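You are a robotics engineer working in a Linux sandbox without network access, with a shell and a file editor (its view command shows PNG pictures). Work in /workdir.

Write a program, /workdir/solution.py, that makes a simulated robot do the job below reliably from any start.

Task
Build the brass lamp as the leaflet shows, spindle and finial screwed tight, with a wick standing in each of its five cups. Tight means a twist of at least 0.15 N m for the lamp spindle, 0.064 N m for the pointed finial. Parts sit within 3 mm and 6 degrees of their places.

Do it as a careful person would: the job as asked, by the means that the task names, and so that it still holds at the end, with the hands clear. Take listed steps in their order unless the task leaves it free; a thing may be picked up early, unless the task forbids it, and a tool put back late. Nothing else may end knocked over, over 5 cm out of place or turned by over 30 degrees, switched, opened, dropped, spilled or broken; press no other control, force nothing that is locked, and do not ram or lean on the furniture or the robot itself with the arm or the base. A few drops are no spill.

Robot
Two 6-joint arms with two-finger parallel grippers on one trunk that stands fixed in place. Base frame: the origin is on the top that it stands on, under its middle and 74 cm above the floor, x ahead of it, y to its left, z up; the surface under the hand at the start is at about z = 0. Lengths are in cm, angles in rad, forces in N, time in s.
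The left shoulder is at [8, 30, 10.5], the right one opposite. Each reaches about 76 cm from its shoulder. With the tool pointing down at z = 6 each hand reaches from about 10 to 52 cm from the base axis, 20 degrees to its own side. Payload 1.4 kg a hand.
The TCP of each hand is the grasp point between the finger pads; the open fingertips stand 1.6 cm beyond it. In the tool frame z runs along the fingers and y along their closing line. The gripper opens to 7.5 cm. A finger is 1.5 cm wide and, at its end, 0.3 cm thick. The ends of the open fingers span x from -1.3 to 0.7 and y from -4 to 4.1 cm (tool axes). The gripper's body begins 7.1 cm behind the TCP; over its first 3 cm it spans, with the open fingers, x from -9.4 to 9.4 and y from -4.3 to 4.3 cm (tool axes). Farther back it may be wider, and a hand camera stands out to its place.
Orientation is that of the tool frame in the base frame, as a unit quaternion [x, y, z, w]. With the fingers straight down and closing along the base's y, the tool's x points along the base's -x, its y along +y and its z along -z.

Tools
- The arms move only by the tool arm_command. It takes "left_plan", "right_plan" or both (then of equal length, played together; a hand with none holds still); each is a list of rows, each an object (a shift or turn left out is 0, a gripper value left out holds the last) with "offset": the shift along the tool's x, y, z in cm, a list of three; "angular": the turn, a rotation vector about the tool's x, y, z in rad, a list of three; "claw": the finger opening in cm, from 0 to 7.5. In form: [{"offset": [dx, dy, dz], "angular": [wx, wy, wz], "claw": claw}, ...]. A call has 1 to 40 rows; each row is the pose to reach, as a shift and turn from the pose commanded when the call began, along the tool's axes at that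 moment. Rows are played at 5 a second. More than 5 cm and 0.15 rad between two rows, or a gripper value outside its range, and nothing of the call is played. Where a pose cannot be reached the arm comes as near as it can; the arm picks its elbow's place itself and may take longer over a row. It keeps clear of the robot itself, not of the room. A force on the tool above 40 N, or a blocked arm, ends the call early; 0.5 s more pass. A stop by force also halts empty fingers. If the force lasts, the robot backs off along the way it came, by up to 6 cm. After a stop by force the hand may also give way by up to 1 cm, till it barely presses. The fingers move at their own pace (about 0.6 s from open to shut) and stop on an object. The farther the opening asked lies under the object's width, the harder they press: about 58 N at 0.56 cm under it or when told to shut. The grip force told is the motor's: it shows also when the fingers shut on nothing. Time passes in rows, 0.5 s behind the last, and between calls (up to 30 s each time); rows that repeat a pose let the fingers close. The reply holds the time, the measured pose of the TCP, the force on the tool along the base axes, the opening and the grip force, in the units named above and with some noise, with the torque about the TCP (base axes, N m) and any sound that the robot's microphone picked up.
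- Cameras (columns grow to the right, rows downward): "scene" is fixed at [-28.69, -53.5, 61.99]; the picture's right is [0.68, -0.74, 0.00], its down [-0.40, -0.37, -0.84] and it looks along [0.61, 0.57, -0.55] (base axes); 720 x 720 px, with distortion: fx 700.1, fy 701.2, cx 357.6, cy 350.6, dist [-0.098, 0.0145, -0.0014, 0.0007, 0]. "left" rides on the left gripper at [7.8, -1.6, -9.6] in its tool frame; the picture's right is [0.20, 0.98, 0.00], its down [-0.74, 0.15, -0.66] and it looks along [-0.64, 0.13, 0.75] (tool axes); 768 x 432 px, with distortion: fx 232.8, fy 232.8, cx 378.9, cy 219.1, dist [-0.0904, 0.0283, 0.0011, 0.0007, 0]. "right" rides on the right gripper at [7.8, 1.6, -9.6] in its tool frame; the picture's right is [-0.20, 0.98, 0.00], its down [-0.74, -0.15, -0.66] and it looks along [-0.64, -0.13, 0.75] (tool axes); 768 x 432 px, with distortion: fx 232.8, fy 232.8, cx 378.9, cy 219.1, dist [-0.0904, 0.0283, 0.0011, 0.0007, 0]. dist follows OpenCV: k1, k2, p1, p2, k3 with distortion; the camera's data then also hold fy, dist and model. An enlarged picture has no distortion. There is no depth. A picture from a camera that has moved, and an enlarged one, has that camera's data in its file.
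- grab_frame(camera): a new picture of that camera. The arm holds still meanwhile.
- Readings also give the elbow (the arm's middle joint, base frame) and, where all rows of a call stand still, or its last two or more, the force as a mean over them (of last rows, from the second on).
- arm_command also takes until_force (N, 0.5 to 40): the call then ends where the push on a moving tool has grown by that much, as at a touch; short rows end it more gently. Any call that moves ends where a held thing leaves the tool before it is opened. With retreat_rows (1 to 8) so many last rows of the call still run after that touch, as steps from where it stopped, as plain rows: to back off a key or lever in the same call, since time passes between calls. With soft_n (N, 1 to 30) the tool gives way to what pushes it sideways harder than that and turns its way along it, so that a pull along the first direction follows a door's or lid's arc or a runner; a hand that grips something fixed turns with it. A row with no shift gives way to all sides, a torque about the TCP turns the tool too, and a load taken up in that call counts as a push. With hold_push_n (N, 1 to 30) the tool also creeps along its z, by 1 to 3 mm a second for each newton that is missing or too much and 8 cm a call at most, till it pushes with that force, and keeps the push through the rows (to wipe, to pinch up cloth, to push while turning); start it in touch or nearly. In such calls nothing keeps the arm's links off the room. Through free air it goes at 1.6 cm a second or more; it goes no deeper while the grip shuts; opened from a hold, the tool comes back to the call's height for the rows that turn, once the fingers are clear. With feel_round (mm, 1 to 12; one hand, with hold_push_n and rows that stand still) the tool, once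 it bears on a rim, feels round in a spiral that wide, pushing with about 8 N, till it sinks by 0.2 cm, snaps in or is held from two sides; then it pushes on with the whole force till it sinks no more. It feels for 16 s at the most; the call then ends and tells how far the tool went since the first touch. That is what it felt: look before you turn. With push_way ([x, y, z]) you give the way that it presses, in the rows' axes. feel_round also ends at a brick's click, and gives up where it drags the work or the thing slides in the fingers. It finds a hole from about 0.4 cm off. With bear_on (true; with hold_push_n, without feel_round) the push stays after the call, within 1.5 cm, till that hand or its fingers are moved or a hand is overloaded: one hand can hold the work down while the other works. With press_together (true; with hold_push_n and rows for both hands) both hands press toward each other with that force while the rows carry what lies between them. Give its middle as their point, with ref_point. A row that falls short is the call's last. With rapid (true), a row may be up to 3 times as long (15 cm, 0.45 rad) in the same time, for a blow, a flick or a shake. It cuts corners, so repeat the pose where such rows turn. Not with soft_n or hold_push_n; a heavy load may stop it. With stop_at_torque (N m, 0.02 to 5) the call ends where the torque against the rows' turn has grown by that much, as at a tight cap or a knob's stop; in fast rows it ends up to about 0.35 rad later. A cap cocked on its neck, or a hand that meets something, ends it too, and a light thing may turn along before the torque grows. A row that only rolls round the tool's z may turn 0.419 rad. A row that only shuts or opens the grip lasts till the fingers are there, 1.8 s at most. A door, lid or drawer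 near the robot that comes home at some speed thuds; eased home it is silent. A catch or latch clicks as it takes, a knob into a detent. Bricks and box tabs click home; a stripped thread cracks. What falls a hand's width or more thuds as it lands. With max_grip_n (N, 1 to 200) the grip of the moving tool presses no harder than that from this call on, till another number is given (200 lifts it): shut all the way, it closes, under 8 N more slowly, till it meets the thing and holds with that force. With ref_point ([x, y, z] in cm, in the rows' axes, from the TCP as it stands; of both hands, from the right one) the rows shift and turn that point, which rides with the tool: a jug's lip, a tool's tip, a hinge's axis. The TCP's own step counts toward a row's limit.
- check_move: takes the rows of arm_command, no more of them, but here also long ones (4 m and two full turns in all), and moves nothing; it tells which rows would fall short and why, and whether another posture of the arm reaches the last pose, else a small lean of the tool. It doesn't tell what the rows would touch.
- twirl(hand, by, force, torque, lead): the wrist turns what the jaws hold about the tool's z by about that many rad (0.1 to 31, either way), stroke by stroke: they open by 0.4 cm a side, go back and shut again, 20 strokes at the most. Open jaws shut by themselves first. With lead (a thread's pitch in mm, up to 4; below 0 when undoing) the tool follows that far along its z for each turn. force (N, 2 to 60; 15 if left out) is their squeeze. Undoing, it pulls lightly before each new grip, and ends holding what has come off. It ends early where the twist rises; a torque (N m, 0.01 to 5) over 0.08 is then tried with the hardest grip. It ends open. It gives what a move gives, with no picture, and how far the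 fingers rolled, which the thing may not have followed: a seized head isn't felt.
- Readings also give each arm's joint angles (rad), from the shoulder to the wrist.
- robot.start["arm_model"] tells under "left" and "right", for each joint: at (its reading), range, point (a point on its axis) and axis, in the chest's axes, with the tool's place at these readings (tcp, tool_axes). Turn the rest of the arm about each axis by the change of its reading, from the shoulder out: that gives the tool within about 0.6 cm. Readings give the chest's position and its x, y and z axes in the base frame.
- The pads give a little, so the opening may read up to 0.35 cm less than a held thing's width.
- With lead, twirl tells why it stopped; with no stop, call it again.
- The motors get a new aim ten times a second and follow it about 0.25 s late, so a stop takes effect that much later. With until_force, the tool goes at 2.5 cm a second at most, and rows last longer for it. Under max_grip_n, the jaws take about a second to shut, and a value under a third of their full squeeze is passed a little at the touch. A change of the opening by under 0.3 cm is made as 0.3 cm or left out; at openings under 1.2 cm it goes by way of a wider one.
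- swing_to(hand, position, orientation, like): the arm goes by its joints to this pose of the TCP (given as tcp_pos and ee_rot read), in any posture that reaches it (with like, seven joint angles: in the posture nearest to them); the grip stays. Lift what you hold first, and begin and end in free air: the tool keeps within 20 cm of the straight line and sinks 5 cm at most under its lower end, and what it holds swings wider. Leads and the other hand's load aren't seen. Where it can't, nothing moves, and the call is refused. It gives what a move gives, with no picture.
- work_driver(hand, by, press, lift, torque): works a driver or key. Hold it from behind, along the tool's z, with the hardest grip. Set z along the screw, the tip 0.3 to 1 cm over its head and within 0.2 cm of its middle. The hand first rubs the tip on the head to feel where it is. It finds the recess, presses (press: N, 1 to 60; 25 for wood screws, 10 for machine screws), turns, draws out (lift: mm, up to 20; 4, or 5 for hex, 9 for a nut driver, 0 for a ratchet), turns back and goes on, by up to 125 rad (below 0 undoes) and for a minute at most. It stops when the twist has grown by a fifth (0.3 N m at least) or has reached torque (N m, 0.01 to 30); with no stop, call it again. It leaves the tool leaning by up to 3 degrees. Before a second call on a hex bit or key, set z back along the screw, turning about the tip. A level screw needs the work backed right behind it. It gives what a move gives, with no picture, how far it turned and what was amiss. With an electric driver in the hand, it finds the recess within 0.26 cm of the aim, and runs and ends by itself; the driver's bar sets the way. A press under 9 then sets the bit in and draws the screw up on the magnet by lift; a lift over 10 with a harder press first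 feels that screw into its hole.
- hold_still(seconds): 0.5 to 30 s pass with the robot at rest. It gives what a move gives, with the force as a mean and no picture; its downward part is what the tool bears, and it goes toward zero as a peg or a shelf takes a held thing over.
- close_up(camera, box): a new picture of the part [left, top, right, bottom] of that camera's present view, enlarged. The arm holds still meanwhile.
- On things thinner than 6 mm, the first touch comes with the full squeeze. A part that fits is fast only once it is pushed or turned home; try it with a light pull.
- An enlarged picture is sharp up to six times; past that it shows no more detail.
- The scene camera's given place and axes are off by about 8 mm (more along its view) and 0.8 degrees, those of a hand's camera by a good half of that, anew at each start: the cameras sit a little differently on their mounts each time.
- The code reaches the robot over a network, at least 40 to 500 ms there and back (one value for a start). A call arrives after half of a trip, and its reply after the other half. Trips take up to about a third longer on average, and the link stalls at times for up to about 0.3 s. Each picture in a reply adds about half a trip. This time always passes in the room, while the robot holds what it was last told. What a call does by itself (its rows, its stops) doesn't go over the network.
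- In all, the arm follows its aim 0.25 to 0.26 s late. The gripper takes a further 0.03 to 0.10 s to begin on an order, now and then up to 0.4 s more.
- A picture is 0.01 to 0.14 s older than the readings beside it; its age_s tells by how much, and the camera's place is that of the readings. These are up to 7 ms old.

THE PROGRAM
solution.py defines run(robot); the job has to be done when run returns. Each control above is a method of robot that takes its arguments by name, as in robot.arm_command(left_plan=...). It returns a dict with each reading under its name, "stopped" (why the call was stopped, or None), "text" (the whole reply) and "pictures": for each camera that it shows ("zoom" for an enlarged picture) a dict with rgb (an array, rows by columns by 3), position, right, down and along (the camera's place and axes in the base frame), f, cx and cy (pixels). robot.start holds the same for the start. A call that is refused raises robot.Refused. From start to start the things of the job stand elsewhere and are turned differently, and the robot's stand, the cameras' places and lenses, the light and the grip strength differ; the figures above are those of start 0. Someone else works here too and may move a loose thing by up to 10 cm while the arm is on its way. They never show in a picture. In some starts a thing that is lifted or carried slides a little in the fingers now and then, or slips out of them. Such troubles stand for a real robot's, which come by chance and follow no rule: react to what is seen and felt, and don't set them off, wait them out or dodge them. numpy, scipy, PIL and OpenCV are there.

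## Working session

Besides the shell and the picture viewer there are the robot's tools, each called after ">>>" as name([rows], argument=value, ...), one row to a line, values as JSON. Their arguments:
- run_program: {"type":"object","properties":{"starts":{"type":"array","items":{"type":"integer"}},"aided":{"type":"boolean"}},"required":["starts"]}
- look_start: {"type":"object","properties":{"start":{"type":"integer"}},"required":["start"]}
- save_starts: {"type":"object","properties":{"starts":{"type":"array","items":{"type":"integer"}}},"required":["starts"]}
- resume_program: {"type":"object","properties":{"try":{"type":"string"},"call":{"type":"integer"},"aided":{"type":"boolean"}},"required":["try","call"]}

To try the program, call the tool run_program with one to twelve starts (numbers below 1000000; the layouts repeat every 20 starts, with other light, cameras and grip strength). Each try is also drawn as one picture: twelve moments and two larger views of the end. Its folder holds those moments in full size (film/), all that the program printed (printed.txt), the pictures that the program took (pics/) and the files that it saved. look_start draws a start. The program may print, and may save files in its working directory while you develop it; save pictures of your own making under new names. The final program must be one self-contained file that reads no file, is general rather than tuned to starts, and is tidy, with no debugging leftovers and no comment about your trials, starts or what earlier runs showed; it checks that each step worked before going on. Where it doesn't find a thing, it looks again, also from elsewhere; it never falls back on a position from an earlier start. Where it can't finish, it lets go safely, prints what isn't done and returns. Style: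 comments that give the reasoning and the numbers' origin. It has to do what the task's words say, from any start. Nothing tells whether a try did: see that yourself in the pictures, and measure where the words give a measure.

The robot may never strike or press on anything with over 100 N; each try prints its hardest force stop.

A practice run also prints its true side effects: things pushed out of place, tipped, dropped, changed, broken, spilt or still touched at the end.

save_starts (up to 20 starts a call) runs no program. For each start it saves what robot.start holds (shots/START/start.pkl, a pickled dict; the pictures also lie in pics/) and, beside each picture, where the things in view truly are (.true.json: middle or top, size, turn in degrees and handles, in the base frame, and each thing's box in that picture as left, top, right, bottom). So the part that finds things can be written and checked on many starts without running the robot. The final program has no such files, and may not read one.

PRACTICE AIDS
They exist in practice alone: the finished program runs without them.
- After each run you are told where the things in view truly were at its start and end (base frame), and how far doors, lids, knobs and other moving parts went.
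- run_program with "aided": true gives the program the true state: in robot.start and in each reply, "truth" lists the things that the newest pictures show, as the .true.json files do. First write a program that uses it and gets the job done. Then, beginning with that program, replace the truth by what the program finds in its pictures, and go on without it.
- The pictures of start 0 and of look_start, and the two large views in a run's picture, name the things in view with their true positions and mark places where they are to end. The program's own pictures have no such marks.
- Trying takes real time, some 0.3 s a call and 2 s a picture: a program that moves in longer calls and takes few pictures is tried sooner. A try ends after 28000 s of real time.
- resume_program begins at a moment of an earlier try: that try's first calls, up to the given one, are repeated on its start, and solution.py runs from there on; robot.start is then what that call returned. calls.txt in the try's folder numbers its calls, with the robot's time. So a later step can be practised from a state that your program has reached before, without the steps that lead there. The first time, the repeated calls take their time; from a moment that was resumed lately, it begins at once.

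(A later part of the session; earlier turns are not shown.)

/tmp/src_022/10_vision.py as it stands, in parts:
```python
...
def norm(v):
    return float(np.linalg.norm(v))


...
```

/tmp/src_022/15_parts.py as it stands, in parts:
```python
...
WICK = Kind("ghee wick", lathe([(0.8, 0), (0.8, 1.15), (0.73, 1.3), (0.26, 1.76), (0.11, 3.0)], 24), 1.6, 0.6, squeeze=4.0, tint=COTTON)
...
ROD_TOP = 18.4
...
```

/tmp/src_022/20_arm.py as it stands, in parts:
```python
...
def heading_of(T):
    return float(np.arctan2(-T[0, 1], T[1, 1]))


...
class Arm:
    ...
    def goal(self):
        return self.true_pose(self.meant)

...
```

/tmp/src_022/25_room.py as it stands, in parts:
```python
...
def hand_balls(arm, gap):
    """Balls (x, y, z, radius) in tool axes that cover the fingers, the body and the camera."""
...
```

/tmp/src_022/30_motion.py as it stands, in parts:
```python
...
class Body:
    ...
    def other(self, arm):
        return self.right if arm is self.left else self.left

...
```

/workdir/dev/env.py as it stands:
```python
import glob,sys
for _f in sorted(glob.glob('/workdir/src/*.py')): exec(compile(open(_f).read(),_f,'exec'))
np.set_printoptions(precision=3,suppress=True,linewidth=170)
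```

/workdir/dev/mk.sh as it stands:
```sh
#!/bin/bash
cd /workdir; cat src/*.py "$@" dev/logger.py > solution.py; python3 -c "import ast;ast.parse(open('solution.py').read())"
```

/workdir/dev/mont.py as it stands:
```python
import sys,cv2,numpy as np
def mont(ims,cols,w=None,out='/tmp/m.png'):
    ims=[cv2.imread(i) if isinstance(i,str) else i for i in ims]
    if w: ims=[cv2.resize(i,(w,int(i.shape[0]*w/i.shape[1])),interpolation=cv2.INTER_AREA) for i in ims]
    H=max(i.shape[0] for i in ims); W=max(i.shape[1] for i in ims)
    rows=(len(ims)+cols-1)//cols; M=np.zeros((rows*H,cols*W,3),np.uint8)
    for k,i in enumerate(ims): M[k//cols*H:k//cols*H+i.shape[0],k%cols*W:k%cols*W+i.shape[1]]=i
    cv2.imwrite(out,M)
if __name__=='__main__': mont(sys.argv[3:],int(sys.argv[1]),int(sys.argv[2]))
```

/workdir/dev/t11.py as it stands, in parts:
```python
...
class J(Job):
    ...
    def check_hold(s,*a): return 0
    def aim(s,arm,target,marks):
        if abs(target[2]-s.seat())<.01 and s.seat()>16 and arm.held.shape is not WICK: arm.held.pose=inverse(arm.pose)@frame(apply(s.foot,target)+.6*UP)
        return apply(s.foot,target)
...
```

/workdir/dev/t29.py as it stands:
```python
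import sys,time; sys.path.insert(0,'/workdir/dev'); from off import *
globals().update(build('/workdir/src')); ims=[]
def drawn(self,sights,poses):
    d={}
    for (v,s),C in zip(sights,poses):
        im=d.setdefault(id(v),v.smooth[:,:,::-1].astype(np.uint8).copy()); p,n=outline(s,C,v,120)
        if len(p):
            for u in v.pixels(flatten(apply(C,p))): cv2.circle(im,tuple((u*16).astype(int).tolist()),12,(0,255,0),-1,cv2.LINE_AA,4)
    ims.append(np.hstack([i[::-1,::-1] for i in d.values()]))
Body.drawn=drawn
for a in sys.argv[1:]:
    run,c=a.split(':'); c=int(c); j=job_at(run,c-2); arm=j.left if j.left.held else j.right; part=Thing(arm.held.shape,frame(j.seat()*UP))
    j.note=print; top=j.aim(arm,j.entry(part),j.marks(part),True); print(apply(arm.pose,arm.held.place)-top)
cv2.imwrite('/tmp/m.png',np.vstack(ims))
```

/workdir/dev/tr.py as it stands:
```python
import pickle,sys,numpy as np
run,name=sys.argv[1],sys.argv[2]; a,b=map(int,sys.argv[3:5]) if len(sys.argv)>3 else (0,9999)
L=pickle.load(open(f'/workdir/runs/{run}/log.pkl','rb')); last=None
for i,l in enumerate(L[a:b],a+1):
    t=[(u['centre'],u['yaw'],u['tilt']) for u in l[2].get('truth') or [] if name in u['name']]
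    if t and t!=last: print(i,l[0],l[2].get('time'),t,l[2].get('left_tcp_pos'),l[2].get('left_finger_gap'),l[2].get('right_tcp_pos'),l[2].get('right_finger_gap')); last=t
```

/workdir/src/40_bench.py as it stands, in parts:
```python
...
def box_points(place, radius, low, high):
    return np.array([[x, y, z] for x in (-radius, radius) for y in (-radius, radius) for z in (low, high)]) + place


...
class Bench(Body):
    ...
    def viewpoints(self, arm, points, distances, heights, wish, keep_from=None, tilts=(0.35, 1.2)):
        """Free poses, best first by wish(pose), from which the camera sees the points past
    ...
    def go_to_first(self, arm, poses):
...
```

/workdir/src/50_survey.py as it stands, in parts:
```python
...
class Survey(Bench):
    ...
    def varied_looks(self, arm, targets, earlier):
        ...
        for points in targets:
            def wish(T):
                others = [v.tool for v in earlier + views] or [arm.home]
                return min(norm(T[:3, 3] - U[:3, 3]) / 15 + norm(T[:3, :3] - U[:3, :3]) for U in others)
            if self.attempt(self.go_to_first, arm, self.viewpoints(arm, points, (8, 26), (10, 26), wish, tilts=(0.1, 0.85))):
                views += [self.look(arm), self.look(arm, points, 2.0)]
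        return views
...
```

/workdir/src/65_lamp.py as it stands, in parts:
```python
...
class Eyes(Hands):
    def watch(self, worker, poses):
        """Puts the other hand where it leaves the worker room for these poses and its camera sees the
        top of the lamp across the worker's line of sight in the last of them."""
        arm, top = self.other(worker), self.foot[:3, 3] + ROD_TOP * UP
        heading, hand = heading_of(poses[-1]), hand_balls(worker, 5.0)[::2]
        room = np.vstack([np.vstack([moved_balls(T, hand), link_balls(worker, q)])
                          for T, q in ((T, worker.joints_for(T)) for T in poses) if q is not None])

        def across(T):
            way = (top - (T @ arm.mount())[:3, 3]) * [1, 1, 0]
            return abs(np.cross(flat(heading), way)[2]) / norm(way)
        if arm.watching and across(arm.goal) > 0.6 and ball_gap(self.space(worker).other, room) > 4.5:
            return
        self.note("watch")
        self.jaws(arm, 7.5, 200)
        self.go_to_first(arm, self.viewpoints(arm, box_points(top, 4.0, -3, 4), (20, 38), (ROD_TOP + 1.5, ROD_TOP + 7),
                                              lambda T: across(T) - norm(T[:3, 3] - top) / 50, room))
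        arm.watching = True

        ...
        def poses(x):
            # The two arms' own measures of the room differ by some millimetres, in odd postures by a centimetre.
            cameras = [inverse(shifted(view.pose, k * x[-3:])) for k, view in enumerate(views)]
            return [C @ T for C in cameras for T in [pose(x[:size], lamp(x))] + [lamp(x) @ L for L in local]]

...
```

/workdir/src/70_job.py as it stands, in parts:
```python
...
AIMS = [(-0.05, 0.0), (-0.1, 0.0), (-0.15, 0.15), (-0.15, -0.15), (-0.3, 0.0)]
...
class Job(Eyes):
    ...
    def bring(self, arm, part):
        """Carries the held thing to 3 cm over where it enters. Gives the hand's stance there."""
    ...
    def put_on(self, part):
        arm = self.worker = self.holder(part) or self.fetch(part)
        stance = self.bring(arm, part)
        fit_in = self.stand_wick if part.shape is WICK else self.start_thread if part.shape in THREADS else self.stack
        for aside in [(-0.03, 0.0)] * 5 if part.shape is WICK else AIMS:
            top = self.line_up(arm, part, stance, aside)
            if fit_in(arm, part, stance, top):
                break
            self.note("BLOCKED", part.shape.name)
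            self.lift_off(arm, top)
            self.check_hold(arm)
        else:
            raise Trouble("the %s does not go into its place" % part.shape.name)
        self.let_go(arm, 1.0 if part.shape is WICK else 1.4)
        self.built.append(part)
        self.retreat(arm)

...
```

```bash
cd /workdir; export OMP_NUM_THREADS=1; sed -i 's/^for a in sys.argv/_F=Fit\ndef F2(*a,**k):\n    f=_F(*a,**k); print(len(a[4]),k.get("x")[7:],"->",f.x[7:],f.support); return f\nimport off; off.G["Fit"]=F2 if os.environ.get("V") else _F\nfor a in sys.argv/' dev/t29.py; V=1 python3 dev/t29.py 020_start32:230 | cut -c1-200
```

```text
6 [0. 0. 0. 0. 0. 0. 0.] -> [ 0.21 -0.14  0.02  0.01  0.23  0.05 -0.02] [0.72 0.94 0.68 0.79]
7 [0. 0. 0. 0. 0. 0. 0.] -> [ 0.21 -0.13  0.02  0.01  0.22  0.05 -0.02] [0.7  0.96 0.68 0.77]
7 [ 0. -0.  0.  0.  0.  0.  0.] -> [ 0.21 -0.13  0.02  0.01  0.22  0.05 -0.02] [0.7  0.96 0.68 0.77]
7 [ 0. -0.  0.  0.  0.  0.  0.] -> [ 0.21 -0.13  0.02  0.01  0.22  0.05 -0.02] [0.7  0.96 0.68 0.77]
7 [ 0.   -0.    0.    0.    0.06 -0.05 -0.02] -> [ 0.21 -0.13  0.02  0.01  0.22  0.06 -0.02] [0.68 0.94 0.69 0.77]
7 [-0.5   0.33 -0.    0.    0.    0.    0.  ] -> [-0.07  0.04  0.13  0.03  0.36  0.04 -0.04] [0.71 0.93 0.66 0.79]
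7 [-0.5   0.33 -0.    0.    0.    0.    0.  ] -> [-0.07  0.04  0.13  0.03  0.36  0.04 -0.04] [0.71 0.93 0.66 0.79]
7 [-0.5   0.33 -0.    0.    0.06 -0.05 -0.02] -> [-0.07  0.05  0.13  0.01  0.36  0.05 -0.04] [0.73 0.93 0.66 0.78]
7 [ 0.5  -0.33  0.    0.    0.    0.    0.  ] -> [ 0.21 -0.13  0.02  0.01  0.22  0.06 -0.02] [0.68 0.94 0.69 0.77]
7 [ 0.5  -0.33  0.    0.    0.    0.    0.  ] -> [ 0.21 -0.13  0.02  0.01  0.22  0.06 -0.02] [0.68 0.94 0.69 0.77]
7 [ 0.5  -0.33  0.    0.    0.06 -0.05 -0.02] -> [ 0.21 -0.13  0.02  0.01  0.22  0.06 -0.02] [0.68 0.94 0.69 0.77]
lamp fluted ball [-0.01 -0.    0.03 -0.   -0.02  0.    0.03  0.21 -0.14  0.02  0.01  0.23  0.05 -0.02] [0.72 0.94 0.68 0.79] [98 67 83 51]
[-0.47  0.29  0.99]
```

View /tmp/m.png

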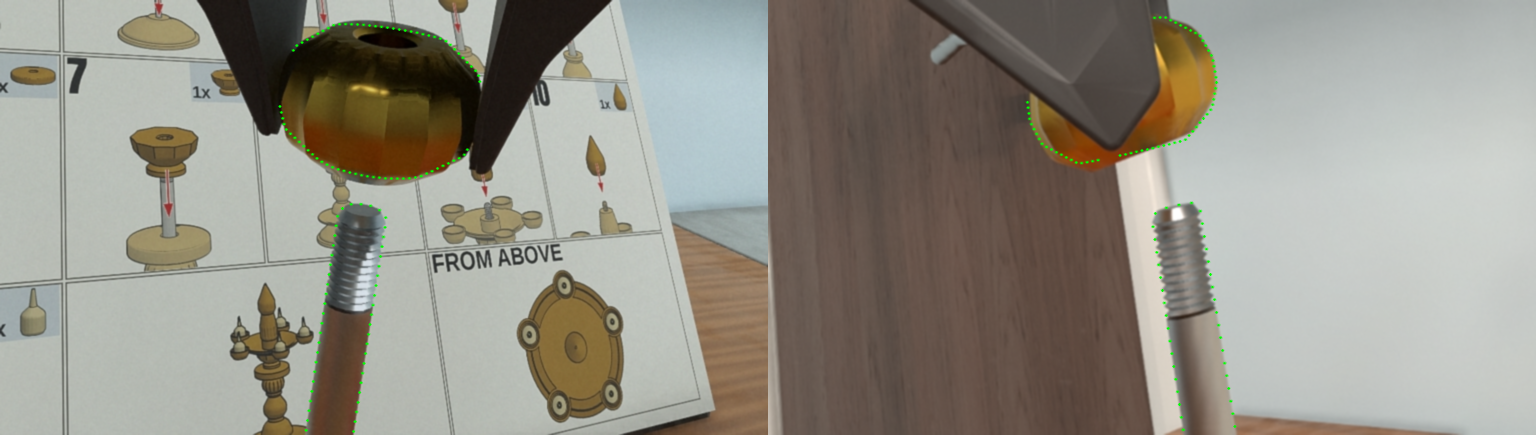

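```bash
cd /workdir; python3 - <<'E'
import sys; sys.path.insert(0,'dev'); from sub import *
sub('src/65_lamp.py','''        self.go_to_first(arm, self.viewpoints(arm, box_points(top, 4.0, -3, 4), (20, 38), (ROD_TOP + 1.5, ROD_TOP + 7),
                                              lambda T: across(T) - norm(T[:3, 3] - top) / 50, room))
''','''        self.go_to_first(arm, self.viewpoints(arm, box_points(top, 4.0, -3, 4), (20, 38), (ROD_TOP + 1.5, ROD_TOP + 7), wish, room))
''','''        if arm.watching and across''','''
        def wish(T):
            """Square to the worker's line of sight, near, and not where the hand is now."""
            return across(T) - norm(T[:3, 3] - top) / 50 + min(norm(T[:3, 3] - before), 6.0) / 30
        if arm.watching and across''',
'''        heading, hand = heading_of(poses[-1]), hand_balls(worker, 5.0)[::2]
''','''        heading, hand, before = heading_of(poses[-1]), hand_balls(worker, 5.0)[::2], arm.goal[:3, 3]
''')
sub('src/70_job.py','''        for aside in [(-0.03, 0.0)] * 5 if part.shape is WICK else AIMS:
            top''','''        for go, aside in enumerate([(-0.03, 0.0)] * 5 if part.shape is WICK else AIMS):
            if go == 2:  # other postures have other errors, and show the rod before another background
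                self.whim, self.other(arm).watching = self.chance.choice([-0.3, 0.3]) - self.whim, False
                stance = self.bring(arm, part)
            top''')
E
export OMP_NUM_THREADS=1; python3 dev/t11.py 3 10 2>&1 | tail -4 | cut -c1-420 & python3 dev/t11.py 5 14 2>&1 | tail -4 | cut -c1-420; wait; dev/mk.sh; sed -n '/def fit_lamp/,/def follow_lamp/p' src/65_lamp.py
```

```text
    top = self.line_up(arm, part, stance, aside)
  File "/workdir/src/70_job.py", line 98, in line_up
    top = self.aim(arm, entry, self.marks(part), afresh=True)
TypeError: J.aim() got an unexpected keyword argument 'afresh'
    top = self.line_up(arm, part, stance, aside)
  File "/workdir/src/70_job.py", line 98, in line_up
    top = self.aim(arm, entry, self.marks(part), afresh=True)
TypeError: J.aim() got an unexpected keyword argument 'afresh'
    def fit_lamp(self, views, marks, part, pose, spread, yaws=(0.0,), afresh=False):
        """Fits the lamp's place and turn, by some of its things (marks), together with one part.
        pose(x, lamp) is that part's pose for parameters x of the given spread. Gives x, the lamp's
        pose as the first view has it, and the support of the part and of the marks in each view."""
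        size, shapes = len(spread), [part] + [t.shape for t in marks]
        sights = [(view, shape) for view in views for shape in shapes]
        local = [inverse(self.foot) @ t.pose for t in marks]
        whole = [(t.shape, inverse(self.foot) @ t.pose) for t in self.lamp()]

        def lamp(x):
            return shifted(self.foot, x[size:size + 3]) @ frame(R=rot(x[size + 3] * UP))

        def poses(x):
            # The two arms' own measures of the room differ by some millimetres, in odd postures by a centimetre.
            cameras = [inverse(shifted(view.pose, k * x[-3:])) for k, view in enumerate(views)]
            return [C @ T for C in cameras for T in [pose(x[:size], lamp(x))] + [lamp(x) @ L for L in local]]

        def blinds(x, k):
            first, now = k - k % len(shapes), poses(x)
            foot = now[first + 1] @ inverse(local[0])
            return [(part, now[first])] + [(shape, foot @ L) for shape, L in whole]

        def tally(fit):
            """The outline points with an edge by them, and all of them: of the part and of the marks, in each view."""
            return (np.c_[n[:, 0], n[:, 1:].sum(1)] for n in np.reshape([fit.support * fit.points, fit.points], (2, len(views), -1)))

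        def fit_from(yaw, reaches, shift, skew):
            fit = Fit(sights, poses, np.r_[np.zeros(size + 3), yaw, np.zeros(3)], np.r_[spread, [0.2] * 3, 0.1, [0.25] * 3], reaches,
                      x=np.r_[np.zeros(size), shift, yaw, skew], blinds=blinds)
            good, count = tally(fit)
            weight = np.minimum(40 / np.maximum(count, 1), 1)  # a short outline matters as much as a long one
            fit.share = (good * weight).sum() / max((count * weight).sum(), 40)
            return fit
        arm, still = views[0].arm, np.zeros(3)
        fit = best_fit(fit_from(yaw, reaches, still, arm.skew) for yaw in yaws for reaches in (NARROW, WIDE))
        if len(views) > 1:
            if afresh or fit.share < 0.6:
                # From more than its radius off, one edge of the rod is taken for the other. The second view
                # may well begin so far off, and the first tells little along its own line of sight.
                ahead, yaw = flat(np.arctan2(*(self.foot - views[0].pose)[1::-1, 3])), min(yaws, key=lambda yaw: abs(yaw - fit.x[size + 3]))
                x = np.r_[np.zeros(size + 3), yaw, still]
                skews = [arm.skew, still] + [views[1].pose[:3, :3] @ (C - best_shift(views[1], shape, C, 1.4 / norm(C[:3, 3]), blinds(x, k))[0])[:3, 3]
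                                             for k, ((view, shape), C) in enumerate(zip(sights, poses(x))) if view is views[1] and shape.tint is not None]
                others = [fit_from(yaw, WIDE, along * ahead, skew) for along in (0.0, -0.6, 0.6) for skew in skews]
                # Upright edges in the room behind can pass for the rod's, so a far move has to earn its keep.
                fit = max([fit] + others, key=lambda fit: fit.share - 0.1 * (norm(fit.x[size:size + 2]) + norm(fit.x[-3:])))
            arm.skew = fit.x[-3:]
        self.note("lamp", part.name, fit.x, fit.support, fit.points)
        self.drawn(sights, poses(fit.x))
        good, count = tally(fit)
        return fit.x[:size], lamp(fit.x), *(good / np.maximum(count, 15)).T

    def follow_lamp(self, pose):
```

```bash
cd /workdir; sed -i 's/def aim(s,arm,target,marks):/def aim(s,arm,target,marks,afresh=False):/' dev/t11.py; export OMP_NUM_THREADS=1; python3 dev/t11.py 3 10 2>&1 | tail -4 | cut -c1-420 & python3 dev/t11.py 5 14 2>&1 | tail -4 | cut -c1-420; wait; dev/mk.sh; cp -r src /tmp/src_023
```

```text
5 26s sim 645 checks 49 W drip 0/46 (4.2) W bell -70/46 (1.6) vase -24/34 (2.1) flut -30/34 (0.2) wide -4/29 (0.2) lotu -18/34 (0.2) W five -6/42 (0.2) W lamp -15/42 sweep t46 126 W poin 24/38 sweep t46 120 ghee 10/25 >r74 ghee -26/34 >r39 ghee -42/34 >r41 ghee -57/34 >r56 ghee -59/34 >r44
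14 35s sim 657 checks 51 W drip 26/38 (5.3) bell 73/34 (2.9) vase -7/34 (2.1) flut -1/34 (0.1) W wide 119/25 (0.1) lotu 30/34 (0.1) W five 47/42 (0.1) W lamp 66/46 sweep t54 120 poin 37/46 sweep t54 103 W ghee -67/34 >l-26 W ghee 21/46 >r63 W ghee 2/42 >r65 ghee -7/34 >r55 ghee -32/34 >r63
3 29s sim 654 checks 52 W drip -27/46 (4.2) bell -77/46 (1.6) vase -19/34 (2.1) flut -30/34 (0.2) W wide -55/34 (0.2) lotu -11/34 (0.2) W five 0/42 (0.2) W lamp -23/46 sweep t46 126 W poin 16/42 sweep t50 120 W W ghee -68/34 >l-38 W ghee -19/38 >r37 ghee -33/34 >r42 ghee -48/34 >r55 ghee -51/34 >r46
10 38s sim 659 checks 53 W drip -2/46 (4.2) bell -55/46 (1.6) W vase -5/34 (2.1) flut 59/34 (0.2) wide 39/29 (0.2) lotu 4/34 (0.2) W five 56/46 (0.2) W lamp 121/46 sweep t54 108 W W poin -53/46 sweep t46 120 ghee -60/34 >l-23 W ghee -64/34 >l-27 W ghee -4/46 >r49 W ghee -13/38 >r59 ghee -25/38 >r52
```

>>> run_program(starts=[63,66,67,69,71,73,75,79], aided=true)

```text
start 63: the program ran to its end; ended at 1583 s after 896 calls; force stops 0; side effects: none; picture: runs/023_start63/film.png
truly, at the start (base frame, cm): lamp foot middle [33.3, 1.9, 9.2], turned 37.0 degrees; drip dish middle [33.8, 34.3, 1.2], turned -88.0 degrees; bell piece middle [24.4, 19.5, 1.5], turned -88.0 degrees; vase piece middle [36.4, 19.5, 2.0], turned -88.0 degrees; fluted ball middle [23.0, 35.5, 1.4], turned -88.0 degrees; wide ring middle [23.9, 27.5, 1.0], turned -88.0 degrees; lotus piece middle [31.7, 24.6, 1.5], turned -88.0 degrees; five-cup oil dish middle [35.5, -30.3, 1.1], turned -86.0 degrees; ghee wick middle [23.6, -15.4, 1.9], turned 94.0 degrees; ghee wick middle [24.4, -25.3, 1.9], turned 94.0 degrees; ghee wick middle [24.8, -30.3, 1.9], turned 94.0 degrees; ghee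 wick middle [25.2, -35.3, 1.9], turned 94.0 degrees; lamp spindle middle [37.4, -15.8, 2.6], turned 94.0 degrees; pointed finial middle [30.9, -16.3, 2.4], turned 94.0 degrees; red tray middle [31.6, -24.8, 0.6], turned -86.0 degrees; red tray middle [30.1, 27.7, 0.6], turned -88.0 degrees
truly, at the end (base frame, cm): lamp foot middle [33.3, 1.9, 9.2], turned 36.0 degrees; drip dish middle [33.3, 1.8, 4.0], turned -142.0 degrees; bell piece middle [33.3, 1.9, 5.9], turned -57.0 degrees; vase piece middle [33.3, 1.8, 8.6], turned -117.0 degrees; fluted ball middle [33.3, 1.8, 11.2], turned -104.0 degrees; wide ring middle [33.3, 1.8, 12.8], turned -175.0 degrees; lotus piece middle [33.3, 1.9, 14.5], turned -132.0 degrees; five-cup oil dish middle [33.5, 2.3, 16.3], turned -31.0 degrees; ghee wick middle [35.9, 6.3, 17.8], turned 123.0 degrees; ghee wick middle [38.3, 0.6, 17.8], turned 164.0 degrees; ghee wick middle [29.9, 5.9, 17.8], turned -174.0 degrees; ghee wick middle [33.5, -3.4, 17.8], turned -173.0 degrees; ghee wick middle [28.5, 0.0, 17.8], turned -162.0 degrees; lamp spindle middle [33.3, 1.9, 19.1], turned 93.0 degrees; pointed finial middle [33.3, 1.9, 22.4], turned 129.0 degrees; red tray middle [30.1, 27.7, 0.6], turned -88.0 degrees
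890 1569s DONE
calls 896 sim 1583 real 3054 cpu 166

start 66: the program ran to its end; ended at 1895 s after 1111 calls; force stops 0; side effects: none; picture: runs/023_start66/film.png
truly, at the start (base frame, cm): lamp foot middle [20.7, -3.1, 9.2], turned 57.0 degrees; drip dish middle [28.6, 31.5, 1.2], turned -85.0 degrees; bell piece middle [20.0, 16.1, 1.5], turned -85.0 degrees; vase piece middle [32.0, 16.8, 2.0], turned -85.0 degrees; fluted ball middle [17.7, 32.0, 1.4], turned -85.0 degrees; wide ring middle [19.1, 24.1, 1.0], turned -85.0 degrees; lotus piece middle [27.0, 21.6, 1.5], turned -85.0 degrees; five-cup oil dish middle [27.9, -35.1, 1.1], turned -96.0 degrees; ghee wick middle [17.9, -28.2, 1.9], turned 84.0 degrees; ghee wick middle [17.4, -33.1, 1.9], turned 84.0 degrees; ghee wick middle [16.8, -38.1, 1.9], turned 84.0 degrees; lamp spindle middle [32.5, -21.2, 2.6], turned 84.0 degrees; pointed finial middle [26.0, -20.5, 2.4], turned 84.0 degrees; red tray middle [25.1, -29.0, 0.6], turned -96.0 degrees; red tray middle [25.2, 24.7, 0.6], turned -85.0 degrees; lamp leaflet middle [51.4, 9.8, 13.3], turned -87.0 degrees
truly, at the end (base frame, cm): lamp foot middle [20.6, -3.0, 9.2], turned 56.0 degrees; drip dish middle [20.6, -3.1, 4.0], turned -106.0 degrees; bell piece middle [20.6, -3.0, 5.9], turned -56.0 degrees; vase piece middle [20.7, -3.0, 8.6], turned -126.0 degrees; fluted ball middle [20.7, -3.1, 11.2], turned -126.0 degrees; wide ring middle [20.6, -3.0, 12.8], turned 147.0 degrees; lotus piece middle [20.6, -3.0, 14.5], turned -132.0 degrees; five-cup oil dish middle [20.5, -2.6, 16.3], turned 22.0 degrees; ghee wick middle [24.6, 0.2, 17.8], turned 141.0 degrees; ghee wick middle [18.7, 1.6, 17.8], turned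 134.0 degrees; ghee wick middle [15.5, -3.4, 17.8], turned -153.0 degrees; ghee wick middle [19.3, -8.2, 17.8], turned 146.0 degrees; ghee wick middle [25.0, -5.9, 17.8], turned 86.0 degrees; lamp spindle middle [20.6, -3.0, 19.1], turned 158.0 degrees; pointed finial middle [20.6, -3.0, 22.4], turned 72.0 degrees; red tray middle [25.1, -29.0, 0.6], turned -96.0 degrees
237 360s REARRANGE fluted ball [18.04 31.95  1.4 ] 0.00
258 386s DOWN fluted ball [26.11 32.73  2.76] -22.00 0.14
278 414s FOUND fluted ball [26.   32.83  1.47] 4.09
782 1489s TROUBLE the ghee wick is not where it should be
798 1510s LEAD ghee wick [ 23.34 -28.95   1.96] 4.24
814 1536s FOUND ghee wick [ 23.36 -28.93   1.99] 2.28
944 1658s REARRANGE ghee wick [ 17.91 -28.28   1.9 ] 0.00
964 1685s DOWN ghee wick [ 26.17 -27.14   2.71] -22.00 1.80
984 1714s FOUND ghee wick [ 25.98 -27.23   2.01] 3.19
1018 1762s REARRANGE ghee wick [ 17.36 -33.27   1.9 ] 0.00
1038 1790s DOWN ghee wick [ 25.43 -35.99   2.71] -22.00 1.41
1058 1821s FOUND ghee wick [ 25.31 -35.97   2.02] 0.48
1105 1883s DONE
calls 1111 sim 1895 real 3392 cpu 208

start 67: the program ran to its end; ended at 1769 s after 920 calls; force stops 0; side effects: none; picture: runs/023_start67/film.png
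truly, at the start (base frame, cm): lamp foot middle [25.6, -0.1, 9.2], turned 171.0 degrees; drip dish middle [36.1, 31.6, 1.2], turned -98.0 degrees; bell piece middle [24.2, 18.7, 1.5], turned -98.0 degrees; vase piece middle [36.0, 16.5, 2.0], turned -98.0 degrees; fluted ball middle [25.6, 34.6, 1.4], turned -98.0 degrees; wide ring middle [25.1, 26.6, 1.0], turned -98.0 degrees; lotus piece middle [32.3, 22.4, 1.5], turned -98.0 degrees; five-cup oil dish middle [33.6, -30.4, 1.1], turned -96.0 degrees; ghee wick middle [24.5, -13.6, 1.9], turned 84.0 degrees; ghee wick middle [24.0, -18.6, 1.9], turned 84.0 degrees; ghee wick middle [23.5, -23.6, 1.9], turned 84.0 degrees; ghee wick middle [22.5, -33.5, 1.9], turned 84.0 degrees; lamp spindle middle [38.0, -16.4, 2.6], turned 84.0 degrees; pointed finial middle [31.5, -15.8, 2.4], turned 84.0 degrees; red tray middle [31.2, 25.8, 0.6], turned -98.0 degrees; red tray middle [30.7, -24.3, 0.6], turned -96.0 degrees
truly, at the end (base frame, cm): lamp foot middle [25.6, 0.0, 9.2], turned 171.0 degrees; drip dish middle [25.6, -0.1, 4.0], turned -146.0 degrees; bell piece middle [25.6, 0.0, 5.9], turned -74.0 degrees; vase piece middle [25.6, -0.1, 8.6], turned -135.0 degrees; fluted ball middle [25.6, -0.1, 11.2], turned -122.0 degrees; wide ring middle [25.6, 0.0, 12.8], turned -99.0 degrees; lotus piece middle [25.6, 0.0, 14.5], turned -140.0 degrees; five-cup oil dish middle [25.9, 0.3, 16.3], turned -39.0 degrees; ghee wick middle [28.8, 3.9, 17.8], turned 100.0 degrees; ghee wick middle [22.8, 4.2, 17.8], turned 135.0 degrees; ghee wick middle [30.5, -1.9, 17.8], turned 170.0 degrees; ghee wick middle [20.5, -1.5, 17.8], turned -157.0 degrees; ghee wick middle [25.3, -5.3, 17.8], turned -150.0 degrees; lamp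 spindle middle [25.6, 0.0, 19.1], turned 105.0 degrees; pointed finial middle [25.6, 0.0, 22.4], turned 126.0 degrees; red tray middle [31.3, 25.8, 0.6], turned -98.0 degrees
145 249s STOP arm_command stopped in row 7 (left hand): the held thing left the tool; the commanded pose is now the 
145 249s TROUBLE stopped in row 7 (left hand): the held thing left the tool; the commanded pose is now the measured one
161 275s FOUND drip dish [35.73 31.43  1.18] 0.46
914 1749s DONE
calls 920 sim 1768 real 3156 cpu 166

start 69: the program ran to its end; ended at 1691 s after 1024 calls; force stops 0; side effects: none; picture: runs/023_start69/film.png
truly, at the start (base frame, cm): lamp foot middle [29.8, 6.8, 9.2], turned -92.0 degrees; drip dish middle [34.0, 37.6, 1.2], turned -88.0 degrees; bell piece middle [24.5, 22.8, 1.5], turned -88.0 degrees; vase piece middle [36.5, 22.7, 2.0], turned -88.0 degrees; fluted ball middle [23.2, 38.8, 1.4], turned -88.0 degrees; wide ring middle [24.0, 30.8, 1.0], turned -88.0 degrees; lotus piece middle [31.8, 27.9, 1.5], turned -88.0 degrees; five-cup oil dish middle [32.7, -27.6, 1.1], turned -98.0 degrees; ghee wick middle [24.3, -10.5, 1.9], turned 82.0 degrees; ghee wick middle [23.6, -15.4, 1.9], turned 82.0 degrees; ghee wick middle [22.9, -20.4, 1.9], turned 82.0 degrees; ghee wick middle [22.2, -25.3, 1.9], turned 82.0 degrees; lamp spindle middle [37.6, -13.8, 2.6], turned 82.0 degrees; pointed finial middle [31.2, -12.9, 2.4], turned 82.0 degrees; red tray middle [30.2, 31.0, 0.6], turned -88.0 degrees; red tray middle [30.0, -21.4, 0.6], turned -98.0 degrees
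truly, at the end (base frame, cm): lamp foot middle [29.8, 6.8, 9.2], turned -92.0 degrees; drip dish middle [29.7, 6.8, 4.0], turned -159.0 degrees; bell piece middle [29.8, 6.8, 5.9], turned -62.0 degrees; vase piece middle [29.7, 6.8, 8.6], turned -121.0 degrees; fluted ball middle [29.8, 6.8, 11.2], turned -102.0 degrees; wide ring middle [29.8, 6.8, 12.8], turned 173.0 degrees; lotus piece middle [29.8, 6.8, 14.5], turned -141.0 degrees; five-cup oil dish middle [30.3, 6.7, 16.3], turned -106.0 degrees; ghee wick middle [32.6, 11.2, 17.8], turned 96.0 degrees; ghee wick middle [34.7, 5.3, 17.8], turned 116.0 degrees; ghee wick middle [26.6, 10.8, 17.8], turned 155.0 degrees; ghee wick middle [29.9, 1.4, 17.8], turned 180.0 degrees; ghee wick middle [24.7, 4.9, 17.8], turned -158.0 degrees; lamp spindle middle [29.8, 6.8, 19.1], turned 100.0 degrees; pointed finial middle [29.8, 6.8, 22.4], turned 106.0 degrees; red tray middle [30.2, 31.0, 0.6], turned -88.0 degrees
144 208s STOP arm_command stopped in row 9 (left hand): the held thing left the tool; the commanded pose is now the 
144 208s TROUBLE stopped in row 9 (left hand): the held thing left the tool; the commanded pose is now the measured one
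159 230s FOUND drip dish [33.11 38.01  1.21] 0.13
293 414s BLOCKED fluted ball
310 436s BLOCKED fluted ball
328 460s BLOCKED fluted ball
344 482s STOP arm_command stopped in row 4 (left hand): the force on the tool changed by as much as was asked; the c
812 1429s TROUBLE the lamp is not where it was
840 1464s LAMP [28.79  6.96  0.  ] 0.65
1018 1678s DONE
calls 1024 sim 1691 real 3141 cpu 181

start 71: the program ran to its end; ended at 1537 s after 907 calls; force stops 0; side effects: none; picture: runs/023_start71/film.png
truly, at the start (base frame, cm): lamp foot middle [26.5, 7.3, 9.2], turned 1.0 degrees; drip dish middle [34.9, 38.3, 1.2], turned -94.0 degrees; bell piece middle [24.0, 24.5, 1.5], turned -94.0 degrees; vase piece middle [35.9, 23.2, 2.0], turned -94.0 degrees; fluted ball middle [24.3, 40.5, 1.4], turned -94.0 degrees; wide ring middle [24.3, 32.5, 1.0], turned -94.0 degrees; lotus piece middle [31.8, 28.8, 1.5], turned -94.0 degrees; five-cup oil dish middle [34.0, -25.2, 1.1], turned -99.0 degrees; ghee wick middle [26.0, -7.9, 1.9], turned 81.0 degrees; ghee wick middle [25.2, -12.8, 1.9], turned 81.0 degrees; ghee wick middle [24.3, -17.7, 1.9], turned 81.0 degrees; ghee wick middle [23.5, -22.7, 1.9], turned 81.0 degrees; ghee wick middle [22.7, -27.6, 1.9], turned 81.0 degrees; lamp spindle middle [39.2, -11.6, 2.6], turned 81.0 degrees; pointed finial middle [32.8, -10.5, 2.4], turned 81.0 degrees; red tray middle [30.5, 32.1, 0.6], turned -94.0 degrees
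truly, at the end (base frame, cm): lamp foot middle [26.4, 7.3, 9.2], turned 0.0 degrees; drip dish middle [26.4, 7.3, 4.0], turned -137.0 degrees; bell piece middle [26.5, 7.3, 5.9], turned -176.0 degrees; vase piece middle [26.4, 7.3, 8.6], turned -132.0 degrees; fluted ball middle [26.4, 7.3, 11.2], turned 146.0 degrees; wide ring middle [26.4, 7.4, 12.8], turned -94.0 degrees; lotus piece middle [26.4, 7.3, 14.5], turned -143.0 degrees; five-cup oil dish middle [26.8, 7.6, 16.3], turned -47.0 degrees; ghee wick middle [30.2, 10.9, 17.8], turned 92.0 degrees; ghee wick middle [24.1, 12.1, 17.8], turned 103.0 degrees; ghee wick middle [30.9, 4.7, 17.8], turned 136.0 degrees; ghee wick middle [21.2, 6.5, 17.8], turned 173.0 degrees; ghee wick middle [25.4, 2.0, 17.8], turned -167.0 degrees; lamp spindle middle [26.4, 7.3, 19.1], turned 103.0 degrees; pointed finial middle [26.4, 7.3, 22.4], turned 110.0 degrees; red tray middle [30.5, 32.1, 0.6], turned -94.0 degrees
269 390s BLOCKED fluted ball
901 1523s DONE
calls 907 sim 1537 real 3041 cpu 173

start 73: the program ran to its end; ended at 1889 s after 893 calls; force stops 0; side effects: none; picture: runs/023_start73/film.png
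truly, at the start (base frame, cm): lamp foot middle [27.8, 2.8, 9.2], turned 160.0 degrees; drip dish middle [35.3, 32.3, 1.2], turned -89.0 degrees; bell piece middle [25.5, 17.7, 1.5], turned -89.0 degrees; vase piece middle [37.5, 17.4, 2.0], turned -89.0 degrees; fluted ball middle [24.5, 33.7, 1.4], turned -89.0 degrees; wide ring middle [25.2, 25.7, 1.0], turned -89.0 degrees; lotus piece middle [32.9, 22.6, 1.5], turned -89.0 degrees; five-cup oil dish middle [33.7, -30.1, 1.1], turned -96.0 degrees; ghee wick middle [24.6, -13.3, 1.9], turned 84.0 degrees; ghee wick middle [24.1, -18.3, 1.9], turned 84.0 degrees; ghee wick middle [23.1, -28.2, 1.9], turned 84.0 degrees; ghee wick middle [22.6, -33.2, 1.9], turned 84.0 degrees; lamp spindle middle [38.1, -16.2, 2.6], turned 84.0 degrees; pointed finial middle [31.6, -15.5, 2.4], turned 84.0 degrees; red tray middle [31.4, 25.8, 0.6], turned -89.0 degrees; red tray middle [30.8, -24.0, 0.6], turned -96.0 degrees
truly, at the end (base frame, cm): lamp foot middle [27.7, 2.9, 9.2], turned 160.0 degrees; drip dish middle [27.7, 2.9, 4.0], turned -122.0 degrees; bell piece middle [27.7, 2.9, 5.9], turned -157.0 degrees; vase piece middle [27.8, 2.9, 8.6], turned -120.0 degrees; fluted ball middle [27.8, 2.9, 11.2], turned 177.0 degrees; wide ring middle [27.8, 2.9, 12.8], turned -178.0 degrees; lotus piece middle [27.7, 2.9, 14.5], turned -128.0 degrees; five-cup oil dish middle [28.1, 3.3, 16.3], turned -41.0 degrees; ghee wick middle [31.0, 6.9, 17.8], turned 109.0 degrees; ghee wick middle [25.1, 7.4, 17.8], turned 133.0 degrees; ghee wick middle [32.5, 0.8, 17.8], turned 163.0 degrees; ghee wick middle [22.5, 1.8, 17.8], turned -159.0 degrees; ghee wick middle [27.1, -2.4, 17.8], turned -154.0 degrees; lamp spindle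 middle [27.7, 2.9, 19.1], turned 103.0 degrees; pointed finial middle [27.7, 2.9, 22.4], turned 114.0 degrees; red tray middle [31.4, 25.8, 0.6], turned -89.0 degrees
147 279s FOUND fluted ball [22.85 31.17  1.41] 2.29
887 1869s DONE
calls 893 sim 1889 real 3167 cpu 187

start 75: the program ran to its end; ended at 1964 s after 896 calls; force stops 0; side effects: none; picture: runs/023_start75/film.png
truly, at the start (base frame, cm): lamp foot middle [37.0, -3.4, 9.2], turned -95.0 degrees; drip dish middle [35.1, 27.0, 1.2], turned -91.0 degrees; bell piece middle [24.9, 12.7, 1.5], turned -91.0 degrees; vase piece middle [36.9, 12.0, 2.0], turned -91.0 degrees; fluted ball middle [24.4, 28.7, 1.4], turned -91.0 degrees; wide ring middle [24.8, 20.7, 1.0], turned -91.0 degrees; lotus piece middle [32.5, 17.4, 1.5], turned -91.0 degrees; five-cup oil dish middle [35.2, -36.0, 1.1], turned -86.0 degrees; ghee wick middle [23.5, -20.9, 1.9], turned 94.0 degrees; ghee wick middle [23.8, -25.9, 1.9], turned 94.0 degrees; ghee wick middle [24.2, -30.9, 1.9], turned 94.0 degrees; ghee wick middle [24.5, -35.8, 1.9], turned 94.0 degrees; ghee wick middle [24.8, -40.8, 1.9], turned 94.0 degrees; lamp spindle middle [37.3, -21.5, 2.6], turned 94.0 degrees; pointed finial middle [30.8, -21.9, 2.4], turned 94.0 degrees; red tray middle [31.3, -30.4, 0.6], turned -86.0 degrees
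truly, at the end (base frame, cm): lamp foot middle [37.0, -3.4, 9.2], turned -95.0 degrees; drip dish middle [36.9, -3.4, 4.0], turned -109.0 degrees; bell piece middle [36.9, -3.4, 5.9], turned -59.0 degrees; vase piece middle [37.0, -3.4, 8.6], turned -111.0 degrees; fluted ball middle [37.0, -3.4, 11.2], turned -88.0 degrees; wide ring middle [36.9, -3.4, 12.8], turned -162.0 degrees; lotus piece middle [37.0, -3.4, 14.5], turned -117.0 degrees; five-cup oil dish middle [37.3, -3.1, 16.3], turned -49.0 degrees; ghee wick middle [40.7, 0.1, 17.8], turned 128.0 degrees; ghee wick middle [34.9, 1.4, 17.8], turned 166.0 degrees; ghee wick middle [41.4, -6.1, 17.8], turned -174.0 degrees; ghee wick middle [31.7, -3.9, 17.8], turned -156.0 degrees; ghee wick middle [35.8, -8.6, 17.8], turned 172.0 degrees; lamp spindle middle [37.0, -3.4, 19.1], turned 146.0 degrees; pointed finial middle [37.0, -3.4, 22.4], turned 166.0 degrees; red tray middle [31.3, -30.4, 0.6], turned -86.0 degrees
164 322s BLOCKED drip dish
890 1942s DONE
calls 896 sim 1964 real 3362 cpu 169

start 79: the program ran to its end; ended at 1551 s after 882 calls; force stops 0; side effects: none; picture: runs/023_start79/film.png
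truly, at the start (base frame, cm): lamp foot middle [26.1, 2.0, 9.2], turned -56.0 degrees; drip dish middle [36.3, 36.2, 1.2], turned -89.0 degrees; bell piece middle [26.6, 21.6, 1.5], turned -89.0 degrees; vase piece middle [38.7, 21.3, 2.0], turned -89.0 degrees; fluted ball middle [25.5, 37.5, 1.4], turned -89.0 degrees; wide ring middle [26.3, 29.6, 1.0], turned -89.0 degrees; lotus piece middle [34.0, 26.5, 1.5], turned -89.0 degrees; five-cup oil dish middle [35.5, -29.6, 1.1], turned -90.0 degrees; ghee wick middle [25.0, -13.7, 1.9], turned 90.0 degrees; ghee wick middle [24.9, -18.7, 1.9], turned 90.0 degrees; ghee wick middle [24.8, -28.7, 1.9], turned 90.0 degrees; ghee wick middle [24.8, -33.7, 1.9], turned 90.0 degrees; lamp spindle middle [38.7, -15.3, 2.6], turned 90.0 degrees; pointed finial middle [32.2, -15.3, 2.4], turned 90.0 degrees; red tray middle [32.5, 29.7, 0.6], turned -89.0 degrees; red tray middle [32.1, -23.8, 0.6], turned -90.0 degrees
truly, at the end (base frame, cm): lamp foot middle [26.1, 2.1, 9.2], turned -56.0 degrees; drip dish middle [26.0, 2.1, 4.0], turned -146.0 degrees; bell piece middle [26.0, 2.1, 5.9], turned -73.0 degrees; vase piece middle [26.1, 2.1, 8.6], turned -131.0 degrees; fluted ball middle [26.1, 2.0, 11.2], turned -122.0 degrees; wide ring middle [26.1, 2.1, 12.8], turned -98.0 degrees; lotus piece middle [26.1, 2.1, 14.5], turned -140.0 degrees; five-cup oil dish middle [26.3, 2.5, 16.3], turned -33.0 degrees; ghee wick middle [28.8, 6.5, 17.8], turned 101.0 degrees; ghee wick middle [22.8, 6.1, 17.8], turned 152.0 degrees; ghee wick middle [31.0, 0.6, 17.8], turned 178.0 degrees; ghee wick middle [21.1, 0.1, 17.8], turned -159.0 degrees; ghee wick middle [26.3, -3.3, 17.8], turned -154.0 degrees; lamp spindle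 middle [26.1, 2.1, 19.1], turned 155.0 degrees; pointed finial middle [26.1, 2.1, 22.4], turned 119.0 degrees; red tray middle [32.5, 29.7, 0.6], turned -89.0 degrees
876 1535s DONE
calls 882 sim 1550 real 2887 cpu 161
```

```bash
cd /workdir; awk '$1>=280 && $1<=350' runs/023_start69/notes.txt | grep -v "near\|spots" | cut -c1-200; python3 dev/tr.py 023_start69 "fluted" 283 350 | cut -c1-70 | awk 'NR%2==0' | head -24; awk '$1>=800 && $1<=845' runs/023_start69/notes.txt | grep -v "near\|spots" | cut -c1-200
```

```text
282 397s lamp fluted ball [-0.02 -0.    0.02 -0.   -0.07  0.    0.03  0.05 -0.12  0.02  0.    0.03  0.05 -0.11] [0.74 0.91 0.98 0.95] [101  71  79  57]
287 403s lamp fluted ball [-0.01 -0.01 -0.    0.01 -0.03 -0.    0.   -0.01  0.03  0.02  0.   -0.01  0.06 -0.09] [0.88 0.92 0.97 0.97] [101  59  78  54]
287 403s off [ 0.03 -0.03  0.31] 1.60
288 411s sink [ 0.05 -0.05  0.21]
291 412s lamp fluted ball [-0.01  0.01  0.02 -0.   -0.01  0.    0.01  0.01 -0.03 -0.    0.02 -0.    0.02 -0.13] [0.84 0.94 0.98 0.96] [99 48 73 48]
291 412s spiral [-0.01  0.02 -0.43] 1.05 [ 0.5 -1.2  0.4]
293 414s hold fluted ball [-0.01 -0.01 -0.05  0.02  0.16 -0.01 -0.01] [0.71] [102] 3.04
293 414s BLOCKED fluted ball
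295 417s hold fluted ball [ 0.14 -0.04 -0.14  0.01  0.19 -0.01 -0.01] [0.71] [105] 3.04
298 419s lamp fluted ball [-0.01  0.01  0.03  0.    0.01 -0.   -0.   -0.08 -0.02 -0.05 -0.01 -0.06  0.04 -0.17] [0.77 0.75 0.67 0.98] [105  56  69  57]
303 426s lamp fluted ball [-0.    0.   -0.01  0.   -0.   -0.   -0.01  0.09  0.11 -0.02 -0.03 -0.    0.09 -0.11] [0.77 0.7  0.54 0.95] [104  55  71  52]
303 426s off [-0.18 -0.09  0.36] 0.63
307 429s lamp fluted ball [-0.01  0.01  0.02  0.    0.   -0.   -0.03  0.01 -0.04 -0.02 -0.01  0.01  0.08 -0.13] [0.77 0.67 0.59 0.96] [105  55  70  55]
307 429s off [ 0.01 -0.01  0.36] 0.96
310 436s lamp fluted ball [-0.05  0.02  0.08 -0.    0.05  0.    0.01 -0.01 -0.05 -0.04 -0.    0.01  0.03 -0.15] [0.81 0.64 0.63 0.96] [101  53  67  50]
310 436s spiral [ 0.48 -0.23  0.21] 3.19 [ 1.1 -0.6  2.4]
310 436s BLOCKED fluted ball
312 439s hold fluted ball [-0.01 -0.    0.03  0.    0.04 -0.   -0.02] [0.82] [101] 3.02
314 441s watch
318 445s hold fluted ball [-0.   -0.   -0.01 -0.   -0.01  0.    0.  ] [0.86] [100] 3.02
321 447s lamp fluted ball [-0.05  0.02  0.04 -0.   -0.09  0.   -0.01  0.02 -0.03  0.02  0.    0.05  0.17 -0.14] [0.85 0.79 0.57 0.91] [103  53  74  72]
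325 452s lamp fluted ball [-0.05  0.01  0.03  0.   -0.02 -0.    0.03  0.04  0.05 -0.02  0.04 -0.    0.09 -0.14] [0.81 0.8  0.66 0.93] [98 54 73 79]
325 452s off [ 0.07 -0.06  0.49] 1.13
328 460s lamp fluted ball [-0.   -0.01  0.04 -0.02  0.    0.02  0.01  0.08  0.04 -0.12  0.03  0.08  0.1  -0.17] [0.84 0.85 0.77 1.  ] [97 53 73 75]
328 460s spiral [ 0.2  -0.14  0.11] 1.80 [-0.5 -0.1  2.6]
328 460s BLOCKED fluted ball
330 462s hold fluted ball [ 0.04 -0.02 -0.05 -0.01  0.01  0.02 -0.01] [0.89] [97] 3.01
333 463s lamp fluted ball [-0.    0.    0.01 -0.   -0.01  0.    0.03 -0.09 -0.05 -0.   -0.04 -0.    0.05 -0.1 ] [0.89 0.82 0.71 0.97] [98 56 83 76]
338 470s lamp fluted ball [ 0.01 -0.   -0.01 -0.   -0.01  0.    0.    0.06  0.07 -0.01 -0.04  0.07  0.12 -0.11] [0.88 0.78 0.71 0.97] [98 56 83 80]
338 470s off [ 0.06 -0.02  0.41] 0.39
341 477s lamp fluted ball [ 0.01 -0.   -0.01  0.    0.   -0.    0.01 -0.05 -0.    0.    0.05 -0.    0.09 -0.08] [0.85 0.74 0.71 0.99] [99 39 80 69]
341 477s spiral [-0.11  0.03 -0.47] 1.40 [-0.2 -0.8 -0.9]
343 480s hold fluted ball [ 0.    0.01  0.02 -0.   -0.13  0.   -0.02] [0.88] [99] 3.01
344 482s STOP arm_command stopped in row 4 (left hand): the force on the tool changed by as much as was asked; the c
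344 482s low 0.14 [0. 0. 0.] [ 1.1 -1.4 -2.1]
347 485s lamp fluted ball [ 0.05  0.03  0.04  0.    0.01 -0.01 -0.08 -0.04  0.03  0.    0.    0.  ] [0.94 0.07 0.88] [81 15 63]
347 485s seated fluted ball (array([28.99,  6.97, 10.2 ]), array([0.05, 0.03, 0.04]), 0.46204070934663705)
349 488s there right 112 0.95 [ 0.36  0.35 -0.21]
285 arm_command 403.4 [([29.8, 6.8, 19.7], -115.0, 1)] [29.25, 6.6, 21
289 arm_command 412.0 [([29.8, 6.8, 19.0], -115.0, 1)] [29.25, 6.57, 2
294 arm_command 416.6 [([29.8, 6.8, 20.7], -115.0, 2)] [29.34, 6.65, 2
299 arm_command 422.7 [([29.7, 6.7, 19.9], -116.0, 20)] [28.89, 6.76, 
304 arm_command 427.7 [([29.9, 6.7, 19.7], -116.0, 20)] [29.08, 6.75, 
311 arm_command 438.6 [([30.3, 6.6, 21.2], -116.0, 16)] [29.47, 6.59, 
317 arm_command 445.0 [([30.1, 6.6, 22.5], -100.0, 22)] [28.96, 6.37, 
322 arm_command 450.6 [([29.9, 6.8, 20.1], -99.0, 17)] [28.89, 6.65, 2
326 arm_command 459.6 [([30.0, 6.6, 19.5], -99.0, 11)] [29.07, 6.42, 2
331 arm_command 463.3 [([29.5, 6.8, 20.3], -100.0, 9)] [28.55, 6.6, 21
335 arm_command 468.3 [([29.7, 6.7, 19.8], -99.0, 9)] [28.8, 6.55, 21.
342 arm_command 479.6 [([29.8, 6.8, 18.3], -99.0, 7)] [28.91, 6.56, 19
345 arm_command 482.7 [([29.8, 6.8, 11.2], -101.0, 0)] [28.91, 6.49, 1
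803 1418s there right 111 0.30 [ 0.28  0.19 -0.24]
803 1418s grasp ghee wick [-66.69  34.  ]
805 1418s place ghee wick [-0.07 -0.14 -0.   -0.03] [0.82] [134]
807 1422s place ghee wick [-0.02  0.04  0.03 -0.  ] [0.84] [135]
811 1429s hold ghee wick [ 0.1   0.03  0.04 -0.01 -0.13  0.01  0.01] [0.99] [93] 1.52
812 1429s there right 144 0.27 [ 0.25  0.2  -0.26]
812 1429s there right 144 0.27 [ 0.25  0.2  -0.26]
812 1429s TROUBLE the lamp is not where it was
840 1464s LAMP [28.79  6.96  0.  ] 0.65
841 1464s there right 256 0.91 [-0.   -0.02 -0.06]
843 1470s watch
845 1471s there right 256 0.91 [-0.01 -0.   -0.06]
```

```bash
cd /workdir; ls runs/023_start69/fit_02[89]* runs/023_start69/fit_03[0-4]* | tr '\n' ' '; python3 dev/mont.py 1 1400 runs/023_start69/fit_0290.jpg runs/023_start69/fit_0293.jpg runs/023_start69/fit_0328.jpg
```

```text
runs/023_start69/fit_0282.jpg runs/023_start69/fit_0287.jpg runs/023_start69/fit_0291.jpg runs/023_start69/fit_0293.jpg runs/023_start69/fit_0295.jpg runs/023_start69/fit_0298.jpg runs/023_start69/fit_0303.jpg runs/023_start69/fit_0307.jpg runs/023_start69/fit_0310.jpg runs/023_start69/fit_0312.jpg runs/023_start69/fit_0318.jpg runs/023_start69/fit_0321.jpg runs/023_start69/fit_0325.jpg runs/023_start69/fit_0328.jpg runs/023_start69/fit_0330.jpg runs/023_start69/fit_0333.jpg runs/023_start69/fit_0338.jpg runs/023_start69/fit_0341.jpg runs/023_start69/fit_0343.jpg runs/023_start69/fit_0347.jpg [ WARN:0@0.012] global loadsave.cpp:275 findDecoder imread_('runs/023_start69/fit_0290.jpg'): can't open/read file: check file path/integrity
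Traceback (most recent call last):
  File "/workdir/dev/mont.py", line 9, in <module>
    if __name__=='__main__': mont(sys.argv[3:],int(sys.argv[1]),int(sys.argv[2]))
                             ~~~~^^^^^^^^^^^^^^^^^^^^^^^^^^^^^^^^^^^^^^^^^^^^^^^^
  File "/workdir/dev/mont.py", line 4, in mont
    if w: ims=[cv2.resize(i,(w,int(i.shape[0]*w/i.shape[1])),interpolation=cv2.INTER_AREA) for i in ims]
                                   ^^^^^^^
AttributeError: 'NoneType' object has no attribute 'shape'
```

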